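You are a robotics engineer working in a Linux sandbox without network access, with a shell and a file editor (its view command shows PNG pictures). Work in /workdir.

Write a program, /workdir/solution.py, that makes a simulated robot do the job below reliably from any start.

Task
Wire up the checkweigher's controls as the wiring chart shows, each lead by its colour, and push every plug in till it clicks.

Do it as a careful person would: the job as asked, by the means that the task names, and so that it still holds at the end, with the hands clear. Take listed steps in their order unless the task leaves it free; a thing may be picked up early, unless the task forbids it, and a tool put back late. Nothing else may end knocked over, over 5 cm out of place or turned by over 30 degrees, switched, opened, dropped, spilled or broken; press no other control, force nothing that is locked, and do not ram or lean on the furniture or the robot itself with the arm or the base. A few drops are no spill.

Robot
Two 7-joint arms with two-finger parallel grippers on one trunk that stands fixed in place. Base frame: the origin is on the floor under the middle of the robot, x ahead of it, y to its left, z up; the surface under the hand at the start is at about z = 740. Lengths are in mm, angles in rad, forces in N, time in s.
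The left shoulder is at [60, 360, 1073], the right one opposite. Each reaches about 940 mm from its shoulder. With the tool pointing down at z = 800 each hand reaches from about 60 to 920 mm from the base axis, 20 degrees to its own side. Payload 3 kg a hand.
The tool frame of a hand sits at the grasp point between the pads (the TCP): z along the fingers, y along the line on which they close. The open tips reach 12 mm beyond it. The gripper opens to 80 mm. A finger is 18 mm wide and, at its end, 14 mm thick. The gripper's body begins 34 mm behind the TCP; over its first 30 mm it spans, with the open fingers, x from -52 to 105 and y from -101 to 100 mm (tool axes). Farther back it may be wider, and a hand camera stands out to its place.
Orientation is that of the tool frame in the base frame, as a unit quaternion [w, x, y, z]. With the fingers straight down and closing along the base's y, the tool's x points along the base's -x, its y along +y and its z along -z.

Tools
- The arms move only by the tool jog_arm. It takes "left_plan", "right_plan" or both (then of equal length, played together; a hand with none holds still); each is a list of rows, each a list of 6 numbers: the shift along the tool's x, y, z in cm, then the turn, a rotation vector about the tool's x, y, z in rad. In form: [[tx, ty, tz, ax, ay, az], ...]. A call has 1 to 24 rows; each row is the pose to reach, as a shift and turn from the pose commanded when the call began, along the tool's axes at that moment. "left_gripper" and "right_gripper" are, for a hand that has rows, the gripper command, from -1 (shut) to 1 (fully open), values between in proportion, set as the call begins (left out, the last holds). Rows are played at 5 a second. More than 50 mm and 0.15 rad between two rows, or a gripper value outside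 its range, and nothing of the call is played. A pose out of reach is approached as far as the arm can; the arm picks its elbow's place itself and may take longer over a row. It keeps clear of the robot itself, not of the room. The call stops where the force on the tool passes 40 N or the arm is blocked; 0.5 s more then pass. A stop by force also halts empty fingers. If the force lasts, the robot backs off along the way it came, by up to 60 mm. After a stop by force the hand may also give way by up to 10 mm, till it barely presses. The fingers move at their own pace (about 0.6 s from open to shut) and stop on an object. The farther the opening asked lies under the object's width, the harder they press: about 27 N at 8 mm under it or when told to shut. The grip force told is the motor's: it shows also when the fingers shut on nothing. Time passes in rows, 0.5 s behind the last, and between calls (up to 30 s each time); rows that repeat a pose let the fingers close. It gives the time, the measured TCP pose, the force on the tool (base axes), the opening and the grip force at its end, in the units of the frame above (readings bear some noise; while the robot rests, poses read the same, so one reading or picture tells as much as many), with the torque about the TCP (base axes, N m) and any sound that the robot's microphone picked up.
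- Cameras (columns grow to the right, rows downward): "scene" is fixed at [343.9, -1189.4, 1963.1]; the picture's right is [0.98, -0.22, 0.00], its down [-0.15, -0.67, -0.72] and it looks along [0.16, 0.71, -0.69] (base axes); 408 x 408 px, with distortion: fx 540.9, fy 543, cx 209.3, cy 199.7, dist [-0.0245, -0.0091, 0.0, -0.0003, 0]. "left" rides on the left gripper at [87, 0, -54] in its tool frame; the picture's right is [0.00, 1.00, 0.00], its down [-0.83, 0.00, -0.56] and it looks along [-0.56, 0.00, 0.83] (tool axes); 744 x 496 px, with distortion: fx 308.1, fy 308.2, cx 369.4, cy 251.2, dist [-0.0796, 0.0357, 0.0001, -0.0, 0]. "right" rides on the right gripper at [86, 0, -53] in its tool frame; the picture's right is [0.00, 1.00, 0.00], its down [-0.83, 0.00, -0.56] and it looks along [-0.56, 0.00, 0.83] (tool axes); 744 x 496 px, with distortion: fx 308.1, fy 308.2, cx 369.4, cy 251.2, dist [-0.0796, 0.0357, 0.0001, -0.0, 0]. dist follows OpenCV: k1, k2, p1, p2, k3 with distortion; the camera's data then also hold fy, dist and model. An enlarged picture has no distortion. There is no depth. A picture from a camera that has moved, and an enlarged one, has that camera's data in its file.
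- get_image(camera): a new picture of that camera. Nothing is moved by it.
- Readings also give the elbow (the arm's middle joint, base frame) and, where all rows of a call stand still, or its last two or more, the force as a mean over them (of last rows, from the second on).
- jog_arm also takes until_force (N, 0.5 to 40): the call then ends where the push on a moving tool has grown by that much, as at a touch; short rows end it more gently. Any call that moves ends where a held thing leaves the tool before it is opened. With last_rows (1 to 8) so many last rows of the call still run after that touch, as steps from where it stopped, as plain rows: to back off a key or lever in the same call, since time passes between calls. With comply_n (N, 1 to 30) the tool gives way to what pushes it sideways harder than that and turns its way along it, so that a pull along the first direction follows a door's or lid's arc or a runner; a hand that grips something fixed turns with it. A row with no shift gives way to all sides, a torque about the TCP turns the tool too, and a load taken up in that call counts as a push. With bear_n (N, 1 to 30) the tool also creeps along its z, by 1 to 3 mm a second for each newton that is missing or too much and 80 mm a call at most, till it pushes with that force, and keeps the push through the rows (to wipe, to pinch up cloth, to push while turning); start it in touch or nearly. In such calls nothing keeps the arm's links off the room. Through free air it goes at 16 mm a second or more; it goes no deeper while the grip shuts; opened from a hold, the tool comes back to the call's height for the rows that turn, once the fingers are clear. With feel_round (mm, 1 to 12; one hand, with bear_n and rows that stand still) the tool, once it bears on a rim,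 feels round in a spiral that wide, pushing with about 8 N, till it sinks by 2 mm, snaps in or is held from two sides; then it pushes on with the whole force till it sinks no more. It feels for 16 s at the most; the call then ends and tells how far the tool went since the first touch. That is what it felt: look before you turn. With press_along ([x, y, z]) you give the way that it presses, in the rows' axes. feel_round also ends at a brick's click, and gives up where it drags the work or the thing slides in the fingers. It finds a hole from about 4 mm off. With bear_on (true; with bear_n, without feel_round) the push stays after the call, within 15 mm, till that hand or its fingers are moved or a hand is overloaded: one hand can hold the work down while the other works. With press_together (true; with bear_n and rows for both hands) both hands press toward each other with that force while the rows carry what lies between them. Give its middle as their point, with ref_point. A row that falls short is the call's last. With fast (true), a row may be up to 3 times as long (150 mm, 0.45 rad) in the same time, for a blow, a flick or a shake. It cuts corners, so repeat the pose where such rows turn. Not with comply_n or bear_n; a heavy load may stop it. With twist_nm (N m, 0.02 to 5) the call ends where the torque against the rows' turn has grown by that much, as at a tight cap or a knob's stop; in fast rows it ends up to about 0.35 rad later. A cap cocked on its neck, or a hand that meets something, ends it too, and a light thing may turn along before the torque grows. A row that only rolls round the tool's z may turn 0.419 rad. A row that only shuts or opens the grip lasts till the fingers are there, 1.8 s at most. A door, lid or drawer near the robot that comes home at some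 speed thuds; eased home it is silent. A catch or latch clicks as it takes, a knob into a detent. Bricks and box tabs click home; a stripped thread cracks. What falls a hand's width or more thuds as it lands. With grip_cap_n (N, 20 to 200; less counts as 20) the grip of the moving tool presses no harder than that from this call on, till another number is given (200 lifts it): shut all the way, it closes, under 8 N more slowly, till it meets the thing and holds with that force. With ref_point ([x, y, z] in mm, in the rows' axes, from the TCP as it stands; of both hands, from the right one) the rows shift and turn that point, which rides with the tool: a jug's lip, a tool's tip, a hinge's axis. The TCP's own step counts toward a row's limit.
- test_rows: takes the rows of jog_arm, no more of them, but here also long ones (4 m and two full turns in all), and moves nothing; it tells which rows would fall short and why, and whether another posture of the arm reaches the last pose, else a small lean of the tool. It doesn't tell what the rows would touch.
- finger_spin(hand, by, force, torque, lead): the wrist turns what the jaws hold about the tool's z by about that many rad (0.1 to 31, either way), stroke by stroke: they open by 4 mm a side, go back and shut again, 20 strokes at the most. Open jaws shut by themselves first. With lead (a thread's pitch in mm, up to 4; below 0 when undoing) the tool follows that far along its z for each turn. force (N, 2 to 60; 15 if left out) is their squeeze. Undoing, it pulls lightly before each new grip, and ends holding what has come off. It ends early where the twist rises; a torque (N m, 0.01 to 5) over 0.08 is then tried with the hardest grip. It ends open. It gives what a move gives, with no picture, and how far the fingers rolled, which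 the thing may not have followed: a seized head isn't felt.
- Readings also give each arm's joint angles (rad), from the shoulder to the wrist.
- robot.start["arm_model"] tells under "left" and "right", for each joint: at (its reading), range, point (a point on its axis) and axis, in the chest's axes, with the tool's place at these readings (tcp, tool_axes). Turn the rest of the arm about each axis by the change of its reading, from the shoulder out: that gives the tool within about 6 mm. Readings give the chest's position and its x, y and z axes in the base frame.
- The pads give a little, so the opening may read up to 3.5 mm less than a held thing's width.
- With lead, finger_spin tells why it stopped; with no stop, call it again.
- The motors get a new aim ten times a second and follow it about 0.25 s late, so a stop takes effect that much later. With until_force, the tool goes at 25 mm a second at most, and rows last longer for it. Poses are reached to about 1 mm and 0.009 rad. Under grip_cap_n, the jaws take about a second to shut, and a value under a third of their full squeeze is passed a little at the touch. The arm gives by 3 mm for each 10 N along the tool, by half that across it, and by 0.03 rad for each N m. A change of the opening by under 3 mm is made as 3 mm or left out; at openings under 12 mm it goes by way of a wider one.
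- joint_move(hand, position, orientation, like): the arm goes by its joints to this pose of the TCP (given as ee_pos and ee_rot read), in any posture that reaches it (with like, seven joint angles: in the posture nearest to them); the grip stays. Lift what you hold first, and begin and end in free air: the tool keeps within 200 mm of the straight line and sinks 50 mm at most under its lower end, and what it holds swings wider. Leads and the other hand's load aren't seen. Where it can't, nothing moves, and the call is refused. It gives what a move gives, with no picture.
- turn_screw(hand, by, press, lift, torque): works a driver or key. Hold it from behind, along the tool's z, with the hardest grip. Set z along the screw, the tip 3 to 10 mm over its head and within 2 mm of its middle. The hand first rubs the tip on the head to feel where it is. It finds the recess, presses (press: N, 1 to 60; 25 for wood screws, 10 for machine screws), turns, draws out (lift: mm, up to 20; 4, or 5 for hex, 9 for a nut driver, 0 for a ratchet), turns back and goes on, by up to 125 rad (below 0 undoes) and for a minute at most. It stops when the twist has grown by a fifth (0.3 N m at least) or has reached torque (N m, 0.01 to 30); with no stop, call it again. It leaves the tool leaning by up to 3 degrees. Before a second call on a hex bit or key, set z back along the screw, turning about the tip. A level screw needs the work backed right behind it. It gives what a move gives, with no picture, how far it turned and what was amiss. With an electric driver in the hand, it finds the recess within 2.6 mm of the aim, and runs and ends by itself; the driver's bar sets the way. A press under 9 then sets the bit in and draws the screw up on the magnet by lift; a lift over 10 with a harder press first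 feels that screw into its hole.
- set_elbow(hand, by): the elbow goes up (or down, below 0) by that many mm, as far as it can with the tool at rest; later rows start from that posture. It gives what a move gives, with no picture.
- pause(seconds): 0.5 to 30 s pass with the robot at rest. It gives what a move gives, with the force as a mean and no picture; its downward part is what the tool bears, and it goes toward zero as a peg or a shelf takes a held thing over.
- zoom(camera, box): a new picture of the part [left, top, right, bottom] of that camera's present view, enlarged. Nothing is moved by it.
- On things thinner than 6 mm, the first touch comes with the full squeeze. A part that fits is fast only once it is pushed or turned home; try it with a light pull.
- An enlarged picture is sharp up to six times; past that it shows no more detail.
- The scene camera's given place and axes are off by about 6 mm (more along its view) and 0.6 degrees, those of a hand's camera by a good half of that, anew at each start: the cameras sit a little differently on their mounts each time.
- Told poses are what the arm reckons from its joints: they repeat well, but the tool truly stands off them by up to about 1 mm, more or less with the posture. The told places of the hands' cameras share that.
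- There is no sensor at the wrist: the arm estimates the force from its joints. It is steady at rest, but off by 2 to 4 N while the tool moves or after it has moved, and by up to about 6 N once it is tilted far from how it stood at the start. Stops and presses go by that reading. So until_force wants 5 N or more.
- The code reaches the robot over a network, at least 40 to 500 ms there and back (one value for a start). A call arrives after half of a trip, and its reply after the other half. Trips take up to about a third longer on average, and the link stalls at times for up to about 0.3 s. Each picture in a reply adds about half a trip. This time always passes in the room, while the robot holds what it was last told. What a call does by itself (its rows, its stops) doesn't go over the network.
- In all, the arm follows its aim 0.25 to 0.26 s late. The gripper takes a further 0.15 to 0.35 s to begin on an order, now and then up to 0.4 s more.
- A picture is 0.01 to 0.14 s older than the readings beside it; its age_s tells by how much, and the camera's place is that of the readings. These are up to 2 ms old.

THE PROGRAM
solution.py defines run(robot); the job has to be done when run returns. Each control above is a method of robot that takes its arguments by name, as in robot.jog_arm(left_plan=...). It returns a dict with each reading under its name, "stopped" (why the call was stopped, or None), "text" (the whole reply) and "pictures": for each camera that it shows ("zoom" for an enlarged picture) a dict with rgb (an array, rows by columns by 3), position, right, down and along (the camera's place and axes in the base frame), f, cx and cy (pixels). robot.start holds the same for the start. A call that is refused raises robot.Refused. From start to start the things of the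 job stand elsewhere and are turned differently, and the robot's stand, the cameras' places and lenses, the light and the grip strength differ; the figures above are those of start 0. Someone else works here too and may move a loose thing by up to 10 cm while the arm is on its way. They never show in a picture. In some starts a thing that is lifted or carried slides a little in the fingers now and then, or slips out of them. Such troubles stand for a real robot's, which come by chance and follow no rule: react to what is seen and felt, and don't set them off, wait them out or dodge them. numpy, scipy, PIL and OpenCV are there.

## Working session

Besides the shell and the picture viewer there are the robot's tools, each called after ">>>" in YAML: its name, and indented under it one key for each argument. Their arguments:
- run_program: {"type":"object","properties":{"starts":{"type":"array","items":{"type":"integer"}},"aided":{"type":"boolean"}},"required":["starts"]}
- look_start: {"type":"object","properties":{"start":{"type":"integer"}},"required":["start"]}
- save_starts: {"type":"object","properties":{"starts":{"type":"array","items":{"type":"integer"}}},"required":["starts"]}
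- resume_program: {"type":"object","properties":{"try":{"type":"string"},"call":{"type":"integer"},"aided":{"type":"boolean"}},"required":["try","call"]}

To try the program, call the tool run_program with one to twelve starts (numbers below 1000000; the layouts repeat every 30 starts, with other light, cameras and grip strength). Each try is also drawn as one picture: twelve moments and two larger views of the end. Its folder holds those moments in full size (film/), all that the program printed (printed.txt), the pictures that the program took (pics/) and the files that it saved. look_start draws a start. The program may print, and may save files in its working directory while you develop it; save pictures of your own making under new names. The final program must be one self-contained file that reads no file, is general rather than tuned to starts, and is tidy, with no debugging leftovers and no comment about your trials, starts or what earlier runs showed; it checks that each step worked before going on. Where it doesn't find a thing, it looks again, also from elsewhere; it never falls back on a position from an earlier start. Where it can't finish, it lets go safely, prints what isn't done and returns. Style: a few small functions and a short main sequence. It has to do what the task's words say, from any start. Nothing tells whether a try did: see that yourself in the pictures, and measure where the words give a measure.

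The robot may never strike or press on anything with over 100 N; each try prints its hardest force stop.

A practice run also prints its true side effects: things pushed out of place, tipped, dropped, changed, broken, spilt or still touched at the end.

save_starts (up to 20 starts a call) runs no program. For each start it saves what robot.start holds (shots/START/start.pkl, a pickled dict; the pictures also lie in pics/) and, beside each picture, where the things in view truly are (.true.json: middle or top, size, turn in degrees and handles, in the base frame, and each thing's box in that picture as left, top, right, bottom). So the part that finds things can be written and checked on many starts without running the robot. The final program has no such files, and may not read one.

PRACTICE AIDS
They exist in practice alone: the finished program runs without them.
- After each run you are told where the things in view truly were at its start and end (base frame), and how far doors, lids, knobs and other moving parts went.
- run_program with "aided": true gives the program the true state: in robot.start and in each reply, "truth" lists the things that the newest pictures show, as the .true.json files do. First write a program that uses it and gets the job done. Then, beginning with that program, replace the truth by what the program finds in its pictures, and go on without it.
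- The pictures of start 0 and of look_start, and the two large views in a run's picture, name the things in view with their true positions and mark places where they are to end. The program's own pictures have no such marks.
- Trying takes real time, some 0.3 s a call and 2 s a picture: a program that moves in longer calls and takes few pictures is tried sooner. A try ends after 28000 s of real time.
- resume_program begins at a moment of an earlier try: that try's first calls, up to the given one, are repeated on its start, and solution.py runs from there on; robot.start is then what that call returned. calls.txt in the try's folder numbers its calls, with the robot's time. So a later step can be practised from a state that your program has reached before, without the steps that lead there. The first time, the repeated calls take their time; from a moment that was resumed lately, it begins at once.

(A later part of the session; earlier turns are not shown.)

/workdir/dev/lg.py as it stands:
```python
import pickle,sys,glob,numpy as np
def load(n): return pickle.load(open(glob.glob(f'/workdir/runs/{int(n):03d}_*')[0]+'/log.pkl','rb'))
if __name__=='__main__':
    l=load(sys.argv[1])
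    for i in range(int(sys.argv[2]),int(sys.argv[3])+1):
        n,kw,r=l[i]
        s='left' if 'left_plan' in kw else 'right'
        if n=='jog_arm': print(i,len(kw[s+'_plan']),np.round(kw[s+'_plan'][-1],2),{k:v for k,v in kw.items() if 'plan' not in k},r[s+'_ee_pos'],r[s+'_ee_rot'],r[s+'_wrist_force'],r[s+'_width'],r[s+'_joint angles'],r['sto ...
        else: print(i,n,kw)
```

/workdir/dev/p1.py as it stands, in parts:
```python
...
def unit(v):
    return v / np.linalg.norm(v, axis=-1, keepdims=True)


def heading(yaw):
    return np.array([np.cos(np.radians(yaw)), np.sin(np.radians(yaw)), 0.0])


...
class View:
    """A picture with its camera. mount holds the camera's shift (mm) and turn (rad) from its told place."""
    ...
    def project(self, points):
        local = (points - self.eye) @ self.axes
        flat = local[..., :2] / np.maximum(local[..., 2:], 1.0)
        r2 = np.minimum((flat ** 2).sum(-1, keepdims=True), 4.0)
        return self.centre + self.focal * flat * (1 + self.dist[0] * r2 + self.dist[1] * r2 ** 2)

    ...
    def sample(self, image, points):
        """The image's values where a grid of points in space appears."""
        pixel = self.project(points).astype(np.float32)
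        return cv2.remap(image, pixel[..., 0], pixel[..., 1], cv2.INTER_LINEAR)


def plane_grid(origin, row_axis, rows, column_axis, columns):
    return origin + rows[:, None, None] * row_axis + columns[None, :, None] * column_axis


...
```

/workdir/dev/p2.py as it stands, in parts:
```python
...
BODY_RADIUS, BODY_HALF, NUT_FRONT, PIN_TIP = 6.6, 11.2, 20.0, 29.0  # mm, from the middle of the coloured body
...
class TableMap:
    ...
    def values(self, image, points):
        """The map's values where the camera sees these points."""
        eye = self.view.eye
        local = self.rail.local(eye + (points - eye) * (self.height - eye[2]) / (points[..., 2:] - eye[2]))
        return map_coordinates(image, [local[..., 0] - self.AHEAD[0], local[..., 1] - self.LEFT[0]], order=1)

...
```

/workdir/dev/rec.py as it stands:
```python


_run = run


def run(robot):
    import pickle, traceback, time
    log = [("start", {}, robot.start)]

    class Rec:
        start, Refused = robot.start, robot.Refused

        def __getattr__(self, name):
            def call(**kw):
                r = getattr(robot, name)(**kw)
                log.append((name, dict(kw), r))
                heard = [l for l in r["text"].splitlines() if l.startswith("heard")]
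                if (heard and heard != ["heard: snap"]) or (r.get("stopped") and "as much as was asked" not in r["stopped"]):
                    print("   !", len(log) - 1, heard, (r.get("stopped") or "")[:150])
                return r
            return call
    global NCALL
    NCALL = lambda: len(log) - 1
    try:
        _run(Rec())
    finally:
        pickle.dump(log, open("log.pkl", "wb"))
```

View /workdir/v/a.png

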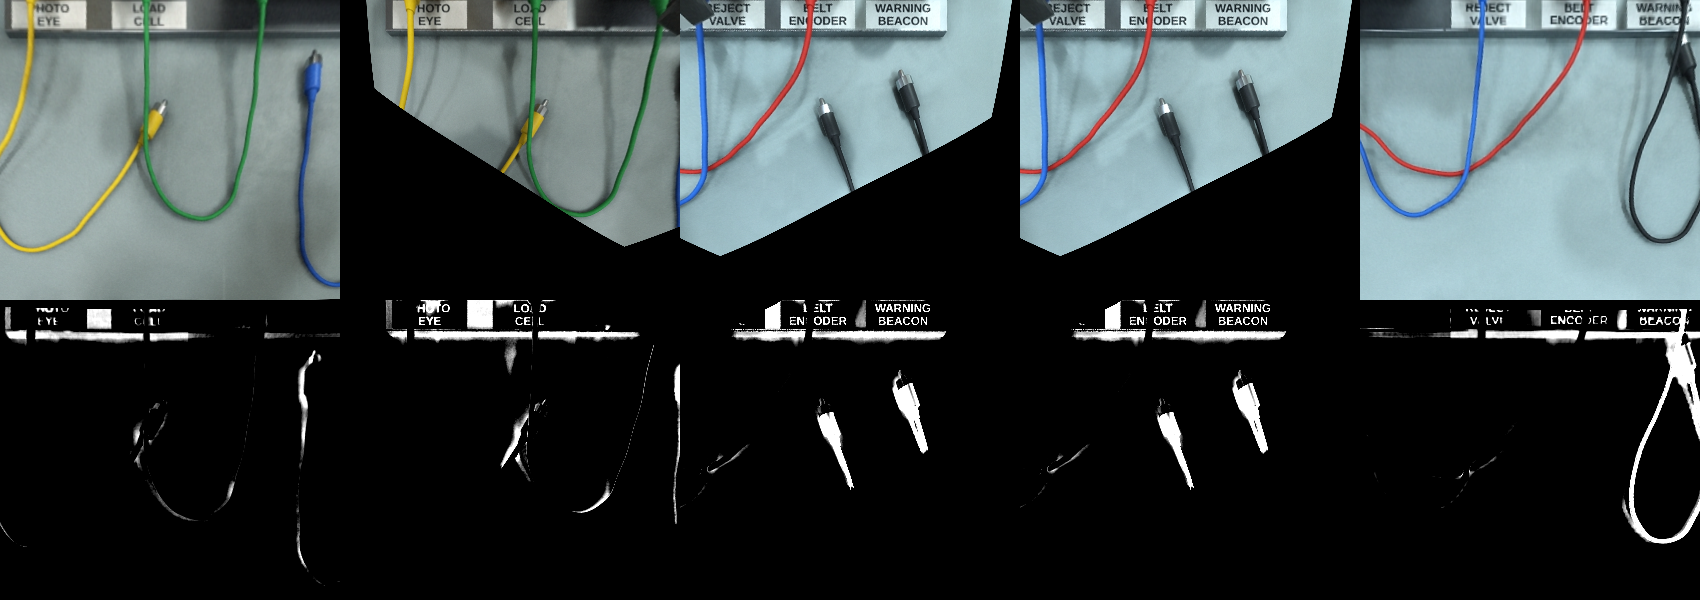

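```bash
cd /workdir && cat > dev/st.py <<'EOF'
import sys,json; sys.path.insert(0,'dev')
from lg import *
exec(open('dev/p1.py').read()+open('dev/p2.py').read())
RAIL={0:(760,30),1:(710,-20),2:(710,-20),3:(710,-70),4:(660,-20),5:(760,80),6:(660,80),7:(710,-70),8:(710,30),9:(710,30),10:(760,30),11:(660,-20),12:(660,-20),13:(710,-20),14:(710,-70),15:(710,30),16:(760,130),17:(760,80),18:(760,130),19:(760,80)}
for s in range(20):
    T={}
    for c in ['scene','left','right']:
        for t in json.load(open(f'shots/{s}/pics/000_{c}.true.json'))['things']:
            if 'plug' in t['name']: T[(t['name'],tuple(t['centre']))]=t
    o=f'{s:2d} {RAIL[s][0]} '
    for col in ['yellow','green','blue','red','black']:
        p=sorted([t for t in T.values() if t['name'].startswith(col)],key=lambda t:-t['centre'][1])
        o+=' | '+' '.join('%4d,%4d'%(t['centre'][0]-RAIL[s][0],t['centre'][1]-RAIL[s][1]) for t in p)+' %3d'%(p[0]['yaw']+90)
    print(o)
ims=[]
for s in range(20):
    d=pickle.load(open(f'shots/{s}/start.pkl','rb')); v=View(d['pictures']['right'])
    T=[t for t in json.load(open(f'shots/{s}/pics/000_right.true.json'))['things'] if t['name']=='black plug']
    t=T[0]; a=heading(t['yaw']+90); b=heading(t['yaw']+180)
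    g=plane_grid(np.array(t['centre']),-a,np.arange(-35,45,.5),-b,np.arange(-22,22,.5))
    ims.append(v.sample(v.rgb,g))
cv2.imwrite('v/a.png',np.hstack(ims)[...,::-1])
l=load(8); M=np.array([-.25,-4.08,-8.73,-.001,-.006,.004])
v=View(l[154][2]['pictures']['right'],M); a=heading(19); b=heading(109)
g=plane_grid(np.array([666,-330,747.3]),-a,np.arange(-35,45,.25),-b,np.arange(-22,110,.25)); im=v.sample(v.rgb,g)
f=cv2.GaussianBlur(im.astype(np.float32),(0,0),3)
ch=np.log((f[...,0]+f[...,2])/2/f[...,1]); ch-=np.median(ch)
top=np.hstack(ims); bot=np.hstack([im,np.dstack([np.clip(128+ch*1200,0,255).astype(np.uint8)]*3)])
out=np.zeros((480,1760,3),np.uint8); out[:160]=top; out[160:,:bot.shape[1]]=bot
cv2.imwrite('v/a.png',out[...,::-1])
EOF
python3 dev/st.py
```

```text
 0 760  | -175, 290 -153, 209  15 | -130, 151 -138,  68  -6 |  -76,  21  -80, -63  -3 | -102,-123 -110,-207  -5 | -122,-281  -94,-360  19
 1 710  | -113, 326  -84, 248  20 | -133, 153 -160,  83  -2 |  -88,  33 -103, -50 -11 | -125, -97 -117,-181   5 | -143,-252 -143,-336   0
 2 710  | -110, 284 -106, 200   3 | -108,  61  -91, -21   9 |  -73,  24  -73, -60   0 | -110,-111 -104,-195   4 | -156,-249 -105,-316  37
 3 710  |  -82, 317 -110, 237 -19 | -166,  81 -177,  -8   2 |  -95,  43  -97, -41  -2 | -124,-109  -95,-188  19 | -142,-258 -172,-333 -19
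 4 660  | -105, 318  -93, 235   8 | -120, 170 -120,  86   0 |  -86,  30  -86, -55   6 | -153, -34 -132,-115  15 | -125,-281  -99,-360  18
 5 760  | -104, 198 -102, 114   2 | -113,  61 -121, -23  -6 |  -75,  26  -76, -58   0 | -170,-101 -134,-177  26 | -106,-257  -86,-339  14
 6 660  | -104, 311 -142, 236 -27 |  -85, 153  -81,  70   3 | -130,  26 -112, -55  12 |  -96, -15  -89, -98  11 | -148,-171 -139,-255   6
 7 710  | -168, 290 -126, 216  30 | -139, 162 -106,  84  12 |  -86,  18  -92, -66   1 | -144, -25 -118,-105  17 | -113,-236 -136,-317 -16
 8 710  | -127, 290 -140, 207  -9 | -110, 158 -132,  77 -16 | -106,   4  -81, -76  17 | -188, -38 -158,-115  24 | -183,-239 -221,-301 -25
 9 710  | -131, 307  -97, 230  24 | -110, 164 -102,  80   6 |  -89,  25  -96, -57   2 | -166, -85 -165,-166 -21 | -134,-259 -106,-338  20
10 760  | -139, 297 -147, 214  -6 | -136, 153 -122,  71   9 | -113,  24 -112, -60   1 | -102,-121 -128,-201 -18 |  -85,-285  -81,-369   2
11 660  | -137, 287 -133, 206  10 | -142, 140 -154,  55 -13 |  -73,  24  -73, -60  -1 | -139, -18 -163, -99 -24 |  -81,-169  -98,-251 -12
12 660  | -139, 294 -111, 215  20 | -134, 142 -111,  61  16 |  -92,   7  -88, -77   3 | -100,-108  -99,-192   0 | -132,-250 -115,-332  12
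13 710  | -145, 294 -120, 215  17 | -101, 165  -92,  85   8 |  -98,  35  -98, -49   0 | -112,-102 -149,-177 -25 | -145,-258 -150,-342  -3
14 710  | -114, 291 -112, 207   1 | -111, 142  -98,  59   9 |  -75,  16  -84, -68  -6 | -171, -14 -171, -96   2 | -155,-157 -131,-238  16
15 710  | -177, 266 -209, 189 -23 | -138, 143 -111,  64  20 |  -81,  14 -127, -62 -19 | -155, -17 -184,-100   6 | -174,-172 -165,-255   7
16 760  | -111, 280 -114, 196  -2 | -126, 158 -138,  75  -9 |  -90,   0  -86, -84   3 | -141, -48 -140,-132   0 | -202,-217 -215,-299  -9
17 760  | -104, 287  -92, 204   9 | -146,  84 -161,   3 -10 |  -75,  44  -76, -40   0 |  -84,-109  -98,-191 -10 | -175,-234 -209,-310 -24
18 760  |  -87, 303 -113, 223 -18 | -116, 153 -112,  69   3 | -128,  25 -103, -55  18 |  -93,-118  -79,-201  10 | -136,-272 -112,-353  16
19 760  |  -94, 282 -114, 201 -14 | -106, 163 -106,  79   0 |  -92,  44  -87, -39   4 | -155, -32 -143,-115   8 | -194,-239 -157,-314  26/workdir/dev/st.py:27: RuntimeWarning: invalid value encountered in divide
  ch=np.log((f[...,0]+f[...,2])/2/f[...,1]); ch-=np.median(ch)
/workdir/dev/st.py:28: RuntimeWarning: invalid value encountered in cast
  top=np.hstack(ims); bot=np.hstack([im,np.dstack([np.clip(128+ch*1200,0,255).astype(np.uint8)]*3)])
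```

View /workdir/v/a.png

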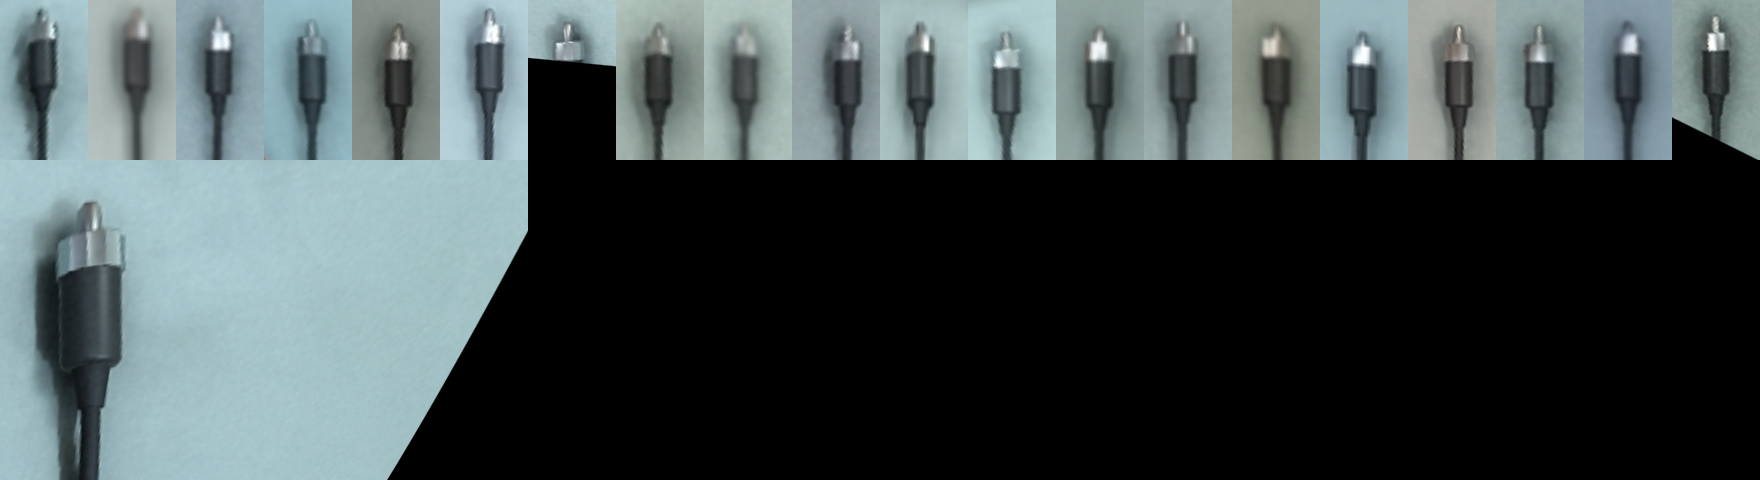

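```bash
cd /workdir && cat > dev/st2.py <<'EOF'
import sys,json; sys.path.insert(0,'dev')
from lg import *
exec(open('dev/p1.py').read()+open('dev/p2.py').read())
ims=[]
def both(im):
    f=cv2.GaussianBlur(im.astype(np.float32),(0,0),2)+4
    ch=np.log((f[...,0]*0.6+f[...,2]*0.4)/f[...,1]); ch-=np.median(ch)
    return np.vstack([im,np.dstack([np.clip(100+ch*1500,0,255).astype(np.uint8)]*3)])
for s in [1,2,3,4,5,7,8,9,10,11,12,13,14,15,16,17,18,19]:
    d=pickle.load(open(f'shots/{s}/start.pkl','rb')); v=View(d['pictures']['right'])
    T=[t for t in json.load(open(f'shots/{s}/pics/000_right.true.json'))['things'] if t['name']=='black plug']
    t=T[0]; a=heading(t['yaw']+90); b=heading(t['yaw']+180)
    g=plane_grid(np.array(t['centre']),-a,np.arange(-35,45,.5),-b,np.arange(-22,22,.5))
    ims.append(both(v.sample(v.rgb,g)))
l=load(8); M=np.array([-.25,-4.08,-8.73,-.001,-.006,.004])
for i,c in [(154,[666,-330,747.3]),(152,[666,-330,747.3]),(168,[703,-345,747.3])]:
    v=View(l[i][2]['pictures']['right'],M); a=heading(19); b=heading(109)
    g=plane_grid(np.array(c),-a,np.arange(-35,45,.5),-b,np.arange(-22,22,.5)); ims.append(both(v.sample(v.rgb,g)))
cv2.imwrite('v/a.png',np.hstack(ims)[...,::-1])
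EOF
python3 dev/st2.py
```

```text
(no output)
```

View /workdir/v/a.png

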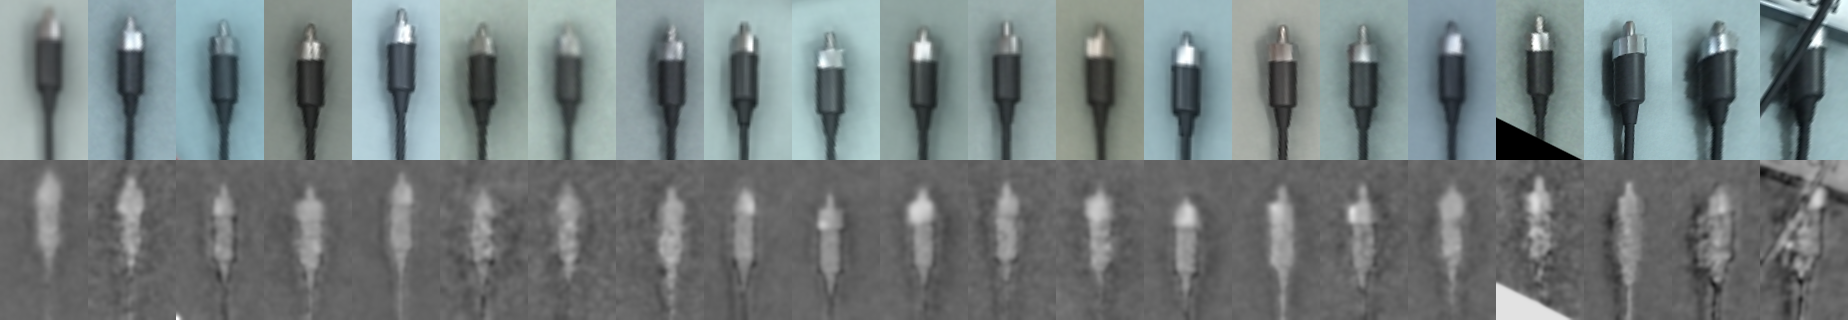

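```bash
cd /workdir && cat > dev/zs.py <<'EOF'
import sys; sys.path.insert(0,'dev')
from lg import *
import cv2
l=load(sys.argv[1]); z=[(i,r['pictures']['zoom']['rgb']) for i,(n,kw,r) in enumerate(l) if n=='zoom']
print(z[0][1].shape)
ims=[]
for i,im in z[::int(sys.argv[2])]:
    im=cv2.resize(im[::-1,::-1],None,fx=.5,fy=.5,interpolation=cv2.INTER_AREA); cv2.putText(im,str(i),(5,20),0,0.7,(255,0,255),2); ims.append(im)
while len(ims)%5: ims.append(ims[0]*0)
cv2.imwrite('v/a.png',np.vstack([np.hstack(ims[i:i+5]) for i in range(0,len(ims),5)])[...,::-1])
EOF
python3 dev/zs.py 8 2
```

```text
(500, 744, 3)
```

View /workdir/v/a.png

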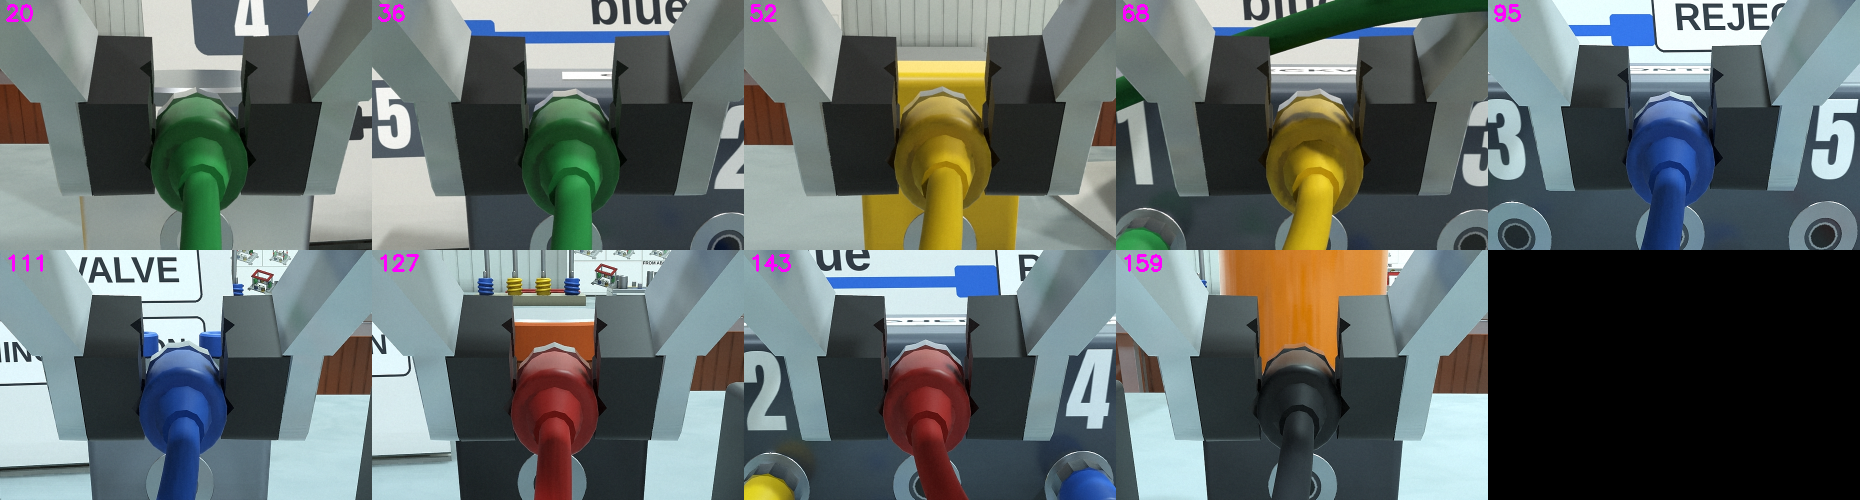

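```bash
cd /workdir && cat > dev/p2b.py <<'EOF'


# ---------------------------------------------------------------- the plug in the fingers

def edge_lookup(view):
    """Returns a function that tells, from 0 to 1, how well curves in space follow edges in the picture."""
    smooth = cv2.GaussianBlur(np.sqrt(view.rgb.astype(np.float32)), (0, 0), 2)
    gy, gx = np.gradient(smooth, axis=(0, 1))
    tensor = [(a * b).sum(2) for a, b in ((gx, gx), (gx, gy), (gy, gy))]
    floor = 4 * np.median(np.sqrt(tensor[0] + tensor[2])) + 0.02

    def lookup(curves):
        pixel = view.project(curves)
        tx, ty = np.moveaxis(unit(np.gradient(pixel, axis=-2)), -1, 0)
        xx, xy, yy = (map_coordinates(t, [pixel[..., 1], pixel[..., 0]], order=1) for t in tensor)
        across = np.sqrt(np.maximum(xx * ty ** 2 - 2 * xy * tx * ty + yy * tx ** 2, 0))
        along = np.sqrt(np.maximum(xx * tx ** 2 + 2 * xy * tx * ty + yy * ty ** 2, 0))
        return (np.maximum(across - along, 0) / (across + floor)).mean(-1)
    return lookup


def measure_held(view, centre, axes):
    """Fits the rims of a held plug that is expected at centre, along the first of the level axes.

    Returns its body's middle, the way it points and the quality of the fit.
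    """
    lookup = edge_lookup(view)
    rims = [(NUT_FRONT, 7.25, -45, 45, 1.0), (BODY_HALF, BODY_RADIUS, -50, 50, 1.0), (-BODY_HALF, 4.0, -80, 80, 0.6),
            (-9.6, BODY_RADIUS, 75, 145, 0.7), (-9.6, BODY_RADIUS, -145, -75, 0.7)]

    def quality(shifts):  # rows of: ahead, left, rise at the nut's front, rise at the body's rear
        total = 0
        for station, radius, first, last, weight in rims:
            angles = np.radians(np.linspace(first, last, 15))
            ring = np.c_[np.full(15, station), radius * np.sin(angles), radius * np.cos(angles)]
            rise = shifts[:, 3] + (shifts[:, 2] - shifts[:, 3]) * (station + 10) / (NUT_FRONT + 10)
            total = total + weight * lookup(centre + (ring + np.c_[shifts[:, :2], rise][:, None]) @ axes)
        return total / 4

    def search(around, *steps):
        shifts = around + np.stack(np.meshgrid(*steps), -1).reshape(-1, 4)
        scores = quality(shifts) - 0.0015 * (shifts ** 2 @ [0.3, 2, 1, 1])
        return shifts[scores.argmax()]

    rises, fine = np.arange(-7, 7.1, 0.2), np.arange(-0.3, 0.31, 0.1)
    best = search(np.zeros(4), [-4, 0, 4], np.arange(-1, 1.1, 0.25), rises, rises[::2])
    best = search(best, np.arange(-3, 3.1), fine, 2 * fine, 2 * fine)
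    best = search(best, [-0.5, 0, 0.5], fine / 3, fine / 2, fine / 2)
    slope = (best[2] - best[3]) / (NUT_FRONT + 10)
    middle = centre + np.array([best[0], best[1], best[3] + 10 * slope]) @ axes
    return middle, unit(axes[0] + slope * axes[2]), quality(best[None])[0]
EOF
cat > dev/t3.py <<'EOF'
import sys,time; sys.path.insert(0,'dev')
from lg import *
exec(open('dev/p1.py').read()+open('dev/p2.py').read()+open('dev/p2b.py').read())
l=load(8)
M={'left':np.array([1.938,0.391,1.962,0,0.002,0.002]),'right':np.array([-.25,-4.08,-8.73,-.001,-.006,.004])}
ims=[]
for i,(n,kw,r) in enumerate(l):
    if n!='zoom': continue
    c=kw['camera']; v=View(r['pictures']['zoom'],M[c]); p=np.array(l[i-1][2][c+'_ee_pos'])
    cen=p+[2,0,-7.8]; t=time.time()
    m,a,q=measure_held(v,cen,np.eye(3))
    print(i,(m-cen).round(2),np.degrees(a[2]).round(1),(m+29*a-cen-[29,0,0]).round(2),round(q,2),round(time.time()-t,1))
    im=v.rgb.copy(); b=np.cross(a,[0,1,0])
    for s,rad,f,la in [(20,7.25,-45,45),(11.2,6.6,-50,50),(-11.2,4,-80,80),(-9.6,6.6,75,145),(-9.6,6.6,-145,-75)]:
        for an in np.radians(np.linspace(f,la,8)):
            cv2.circle(im,tuple(v.project(m+s*a+rad*np.sin(an)*np.array([0,1,0])+rad*np.cos(an)*b).round().astype(int).tolist()),2,(255,0,255),-1)
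    ims.append(im[::-1,::-1][130:450,220:540])
ims=ims[::2]+ims[-1:]
cv2.imwrite('v/a.png',np.vstack([np.hstack(ims[i:i+5]) for i in (0,5)])[...,::-1])
EOF
python3 dev/t3.py
```

```text
20 [-4.    0.63  0.45] -0.0 [-4.    0.63  0.45] 0.59 1.0
25 [-5.    0.6   0.75] -0.6 [-5.    0.6   0.46] 0.54 1.0
36 [-5.    0.1   1.42] -0.2 [-5.    0.1   1.32] 0.64 1.0
41 [-6.    0.57  1.47] 4.4 [-6.08  0.57  3.68] 0.54 1.0
52 [-4.5   0.6   0.92] -1.1 [-4.5   0.6   0.39] 0.65 1.0
57 [-5.5   0.68  0.12] -1.3 [-5.51  0.68 -0.56] 0.54 1.0
68 [-6.   -0.32  0.42] -0.5 [-6.   -0.32  0.18] 0.64 1.0
73 [-6.    0.57  0.18] -1.8 [-6.01  0.57 -0.73] 0.6 1.0
95 [-6.   -0.32  0.75] -0.9 [-6.   -0.32  0.32] 0.67 1.0
100 [-6.5   0.03  0.57] -2.2 [-6.52  0.03 -0.54] 0.56 1.0
111 [-5.5   0.07  0.97] -0.5 [-5.5   0.07  0.73] 0.64 1.0
116 [-5.5   0.03  0.6 ] 0.3 [-5.5   0.03  0.74] 0.56 1.0
127 [-5.5   0.1   0.38] -1.0 [-5.5  0.1 -0.1] 0.69 1.1
132 [-5.5   0.1   0.17] -2.2 [-5.52  0.1  -0.94] 0.56 1.0
143 [-4.    0.22  0.85] -0.3 [-4.    0.22  0.71] 0.66 1.0
148 [-5.5   0.13  0.22] -1.9 [-5.52  0.13 -0.75] 0.55 1.0
159 [-2.    0.5   0.67] -1.9 [-2.02  0.5  -0.3 ] 0.56 1.0
164 [-3.    0.1   1.72] 4.7 [-3.1   0.1   4.08] 0.51 1.0
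```

View /workdir/v/a.png

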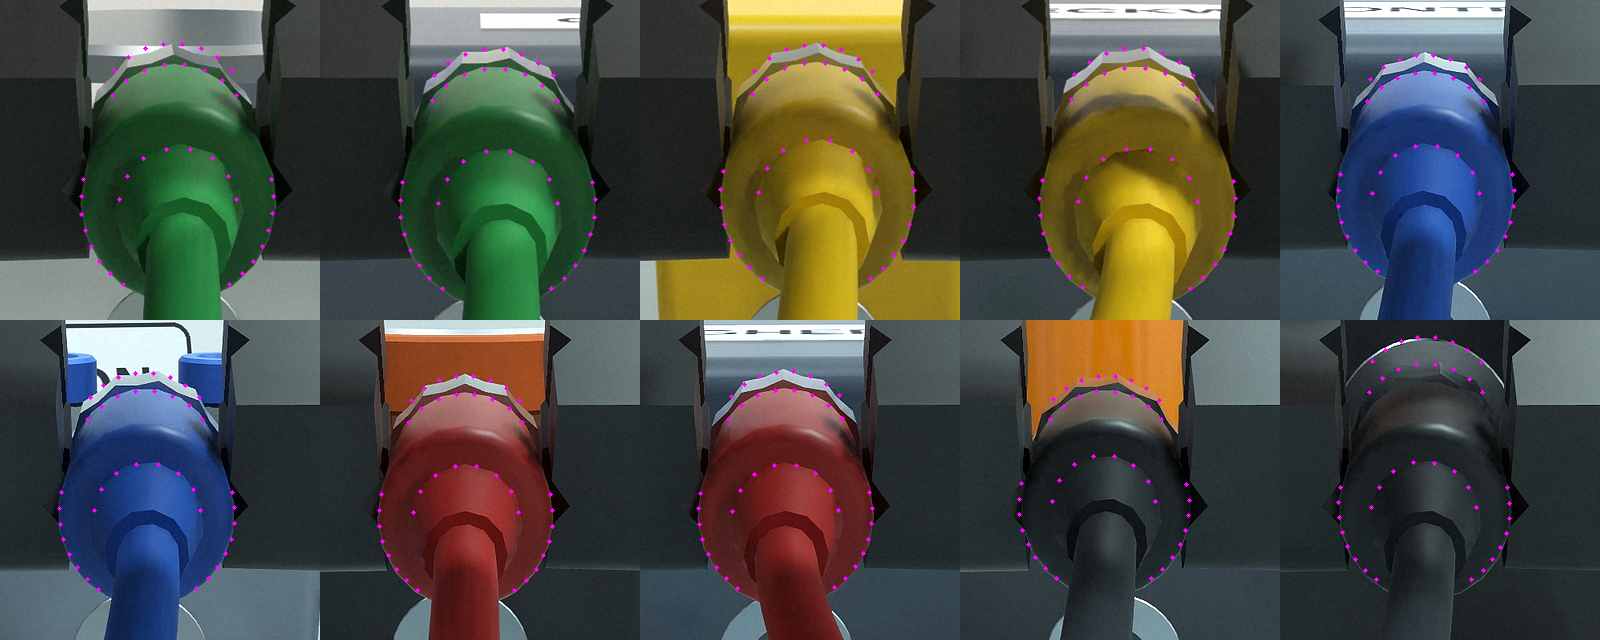

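```bash
cd /workdir && ls -la . dev runs && cat dev/mk.sh && cat dev/p1.py
```

```text
.:
total 56
drwxr-xr-x  8 agent agent  4096 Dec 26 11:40 .
drwxr-xr-x 22 root  root   4096 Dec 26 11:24 ..
drwxr-xr-x  2 agent agent  4096 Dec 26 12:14 dev
drwxr-xr-x  2 agent agent  4096 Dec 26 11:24 pics
drwxr-xr-x  9 agent agent  4096 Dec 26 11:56 runs
drwxr-xr-x 22 agent agent  4096 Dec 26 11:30 shots
-rw-r--r--  1 agent agent 21914 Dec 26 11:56 solution.py
drwxr-xr-x  3 agent agent  4096 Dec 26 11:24 start0
drwxr-xr-x  2 agent agent  4096 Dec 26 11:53 v

dev:
total 96
drwxr-xr-x 2 agent agent 4096 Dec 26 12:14 .
drwxr-xr-x 8 agent agent 4096 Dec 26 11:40 ..
-rw-r--r-- 1 agent agent 2433 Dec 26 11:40 base.py
-rw-r--r-- 1 agent agent 1159 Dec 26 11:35 cam.py
-rw-r--r-- 1 agent agent 2373 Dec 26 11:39 fitrail.py
-rw-r--r-- 1 agent agent  668 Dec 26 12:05 lg.py
-rw-r--r-- 1 agent agent 1000 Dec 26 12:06 maps.py
-rw-r--r-- 1 agent agent  139 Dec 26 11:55 mk.sh
-rw-r--r-- 1 agent agent 7861 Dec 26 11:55 p1.py
-rw-r--r-- 1 agent agent 5363 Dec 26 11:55 p2.py
-rw-r--r-- 1 agent agent 2739 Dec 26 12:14 p2b.py
-rw-r--r-- 1 agent agent 7869 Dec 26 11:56 p3.py
-rw-r--r-- 1 agent agent  821 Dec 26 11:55 rec.py
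-rw-r--r-- 1 agent agent  451 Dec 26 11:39 show.py
-rw-r--r-- 1 agent agent 1934 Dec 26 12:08 st.py
-rw-r--r-- 1 agent agent 1170 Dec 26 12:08 st2.py
-rw-r--r-- 1 agent agent 1108 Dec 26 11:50 t1.py
-rw-r--r-- 1 agent agent 1788 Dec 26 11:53 t2.py
-rw-r--r-- 1 agent agent 1122 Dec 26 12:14 t3.py
-rw-r--r-- 1 agent agent  990 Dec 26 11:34 tri.py
-rw-r--r-- 1 agent agent  512 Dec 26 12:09 zs.py

runs:
total 36
drwxr-xr-x 9 agent agent 4096 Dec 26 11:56 .
drwxr-xr-x 8 agent agent 4096 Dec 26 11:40 ..
drwxr-xr-x 4 agent agent 4096 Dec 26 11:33 002_start0
drwxr-xr-x 4 agent agent 4096 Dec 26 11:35 003_start0
drwxr-xr-x 4 agent agent 4096 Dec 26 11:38 004_start0
drwxr-xr-x 4 agent agent 4096 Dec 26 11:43 005_start0
drwxr-xr-x 4 agent agent 4096 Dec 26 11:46 006_start0
drwxr-xr-x 4 agent agent 4096 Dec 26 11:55 007_start0
drwxr-xr-x 4 agent agent 4096 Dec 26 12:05 008_start0
cd /workdir && cat dev/p1.py dev/p2.py dev/p3.py dev/rec.py > solution.py && python3 -c "import ast;ast.parse(open('solution.py').read())"
"""Wires the checkweigher: finds the rail and the plugs by camera, and clicks each plug into its socket."""
import cv2
import numpy as np
from scipy.ndimage import map_coordinates
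from scipy.optimize import least_squares, minimize
from scipy.spatial.transform import Rotation

UP = np.array([0.0, 0.0, 1.0])
TABLE_Z = 740.0
SOCKET_Z = TABLE_Z + 39.7
PLUG_Z = TABLE_Z + 7.3
# The sockets' places along the rail, in mm to the left of port 3.
SOCKETS = {"photo eye": 285.0, "load cell": 185.0, "port 1": 84.0, "port 2": 42.0, "port 3": 0.0, "port 4": -42.0,
           "port 5": -84.0, "reject valve": -180.0, "belt encoder": -270.0, "warning beacon": -355.0}
LEAN = 25.0  # the hand leans back by this many degrees, so that its body clears the devices


# ---------------------------------------------------------------- geometry and pictures

def unit(v):
    return v / np.linalg.norm(v, axis=-1, keepdims=True)


def heading(yaw):
    return np.array([np.cos(np.radians(yaw)), np.sin(np.radians(yaw)), 0.0])


def tool_axes(yaw, lean, roll=0.0):
    """The tool's axes with the fingers down, then swung forward by lean and turned by yaw (degrees)."""
    return Rotation.from_euler("ZYX", [yaw, -lean, roll], degrees=True).as_matrix() @ np.diag([-1.0, 1.0, -1.0])


class Rail:
    """The row of sockets. Its frame has the origin at port 3, x into the sockets and y along the row."""

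    def __init__(self, x, y, yaw):
        self.origin, self.yaw = np.array([x, y, SOCKET_Z]), yaw
        self.axes = np.array([heading(yaw), heading(yaw + 90), UP])

    def point(self, ahead, left, up=0.0):
        return self.origin + np.array([ahead, left, up]) @ self.axes

    def socket(self, name):
        return self.point(0, SOCKETS[name])

    def local(self, points):
        return (points - self.origin) @ self.axes.T


class View:
    """A picture with its camera. mount holds the camera's shift (mm) and turn (rad) from its told place."""

    def __init__(self, picture, mount=np.zeros(6)):
        self.picture, self.rgb = picture, picture["rgb"]
        told = np.array([picture["right"], picture["down"], picture["along"]], float).T
        self.eye = np.array(picture["position"], float) + told @ mount[:3]
        self.axes = told @ Rotation.from_rotvec(mount[3:]).as_matrix()
        self.focal = np.array([picture["f"], picture.get("fy", picture["f"])])
        self.centre = np.array([picture["cx"], picture["cy"]])
        self.dist = picture.get("dist", np.zeros(5))

    def project(self, points):
        local = (points - self.eye) @ self.axes
        flat = local[..., :2] / np.maximum(local[..., 2:], 1.0)
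        r2 = np.minimum((flat ** 2).sum(-1, keepdims=True), 4.0)
        return self.centre + self.focal * flat * (1 + self.dist[0] * r2 + self.dist[1] * r2 ** 2)

    def shows(self, points, margin=0):
        pixel = self.project(points)
        return ((pixel >= margin) & (pixel < np.array(self.rgb.shape[1::-1]) - margin)).all(-1)

    def sample(self, image, points):
        """The image's values where a grid of points in space appears."""
        pixel = self.project(points).astype(np.float32)
        return cv2.remap(image, pixel[..., 0], pixel[..., 1], cv2.INTER_LINEAR)


def plane_grid(origin, row_axis, rows, column_axis, columns):
    return origin + rows[:, None, None] * row_axis + columns[None, :, None] * column_axis


# ---------------------------------------------------------------- finding the rail

def socket_map(view, face_x):
    """How much each spot of the upright plane x = face_x looks like a socket; returns a lookup for points."""
    heights, lefts = np.arange(-90.0, 90.0), np.arange(-750.0, 750.0)
    grid = plane_grid(np.array([face_x, 0, SOCKET_Z]), UP, heights, heading(90), lefts)
    grey = view.sample(view.rgb.mean(2).astype(np.float32), grid)
    radius = np.hypot(*np.mgrid[-12:13, -12:13])
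    ring = cv2.GaussianBlur(((radius > 4.3) & (radius < 9.5)).astype(np.float32), (0, 0), 1.2)
    match = np.pad(cv2.matchTemplate(grey, ring, cv2.TM_CCOEFF_NORMED), 12)
    hole = np.pad(cv2.matchTemplate(grey, ring[5:-5, 5:-5], cv2.TM_CCOEFF_NORMED), 7)
    score = cv2.dilate(np.clip(match, 0, 1) * np.clip(hole, 0, 1) * view.shows(grid, 10), np.ones((3, 3)))

    def lookup(points):
        hit = view.eye + (points - view.eye) * (face_x - view.eye[0]) / (points[..., :1] - view.eye[0])
        return map_coordinates(score, [hit[..., 2] - SOCKET_Z - heights[0], hit[..., 1] - lefts[0]], order=1)
    return lookup


def find_rail(view):
    """The rail's place that puts most of its sockets on socket-like spots, or None."""
    lefts, offsets = np.arange(-300.0, 300.0, 2), np.array(list(SOCKETS.values()))
    best = (0.0, None)
    for face_x in np.arange(view.eye[0] + 150, 900, 50):
        lookup, aheads = socket_map(view, face_x), face_x + np.arange(-26.0, 26.0, 2)
        origins = plane_grid(UP * SOCKET_Z, heading(0), aheads, heading(90), lefts)
        for yaw in np.arange(-20.0, 20.5, 1.0):
            total = lookup(origins[:, :, None] + offsets[:, None] * heading(yaw + 90)).sum(-1)
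            i, j = np.unravel_index(total.argmax(), total.shape)
            if total[i, j] > best[0]:
                best = (total[i, j], Rail(aheads[i], lefts[j], yaw))
    return best[1] if best[0] > 2.0 else None


def socket_centre(view, rail, name, reach):
    """The point of the rail's face, within reach of the socket, round which the picture is most symmetric."""
    guess, scale, size = rail.socket(name), 4, 11
    if not view.shows(guess, 25) or unit(guess - view.eye) @ rail.axes[0] < 0.45:
        return None
    span = np.arange(-(reach + size) * scale, (reach + size) * scale + 1) / scale
    patch = view.sample(view.rgb.astype(np.float32), plane_grid(guess, UP, span, rail.axes[1], span))
    radius = np.hypot(*np.mgrid[-size * scale:size * scale + 1, -size * scale:size * scale + 1]) / scale
    inner = slice(size * scale, -size * scale)

    def total(image, weights):
        return cv2.filter2D(image, cv2.CV_64F, weights)[inner, inner]

    patch = (patch - patch.mean((0, 1))).astype(np.float64)
    rings = [np.clip(1 - np.abs(radius - r) / 0.6, 0, 1) for r in np.arange(0, size - 0.5, 0.6)]
    disc = sum(rings)
    level = (total(patch, disc) ** 2).sum(-1) / disc.sum()
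    explained = sum((total(patch, ring) ** 2).sum(-1) / ring.sum() for ring in rings) - level
    share = explained / (total((patch ** 2).sum(-1), disc) - level + 20 * disc.sum())
    i, j = np.unravel_index(share.argmax(), share.shape)
    if share[i, j] < 0.6 or min(i, j) == 0 or max(i, j) == len(share) - 1:
        return None
    peak = [(a - c) / (2 * (a - 2 * b + c)) for a, b, c in (share[i - 1:i + 2, j], share[i, j - 1:j + 2])]
    return guess + ((i + peak[0]) / scale - reach) * UP + ((j + peak[1]) / scale - reach) * rail.axes[1]


def fit_rail(pictures, rail, mount):
    """Fits the rail's place and the camera's mounting to the sockets in several pictures."""
    for reach in (10, 4):
        seen = []
        for picture in pictures:
            view = View(picture, mount)
            centres = {name: socket_centre(view, rail, name, reach) for name in SOCKETS}
            seen += [(picture, name, unit((c - view.eye) @ view.axes)) for name, c in centres.items() if c is not None]

        def misses(guess):
            place, errors = Rail(*guess[:3]), [guess[3:] / [3, 3, 6, 0.006, 0.006, 0.006]]
            for picture, name, ray in seen:
                view = View(picture, guess[3:])
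                errors.append(np.cross((place.socket(name) - view.eye) @ view.axes, ray) / 0.4)
            return np.concatenate(errors)

        fit = least_squares(misses, [*rail.origin[:2], rail.yaw, *mount], loss="soft_l1", x_scale="jac")
        rail, mount = Rail(*fit.x[:3]), fit.x[3:]
    return rail, mount, len(seen), np.sqrt(np.mean(fit.fun[6:] ** 2)) * 0.4
```

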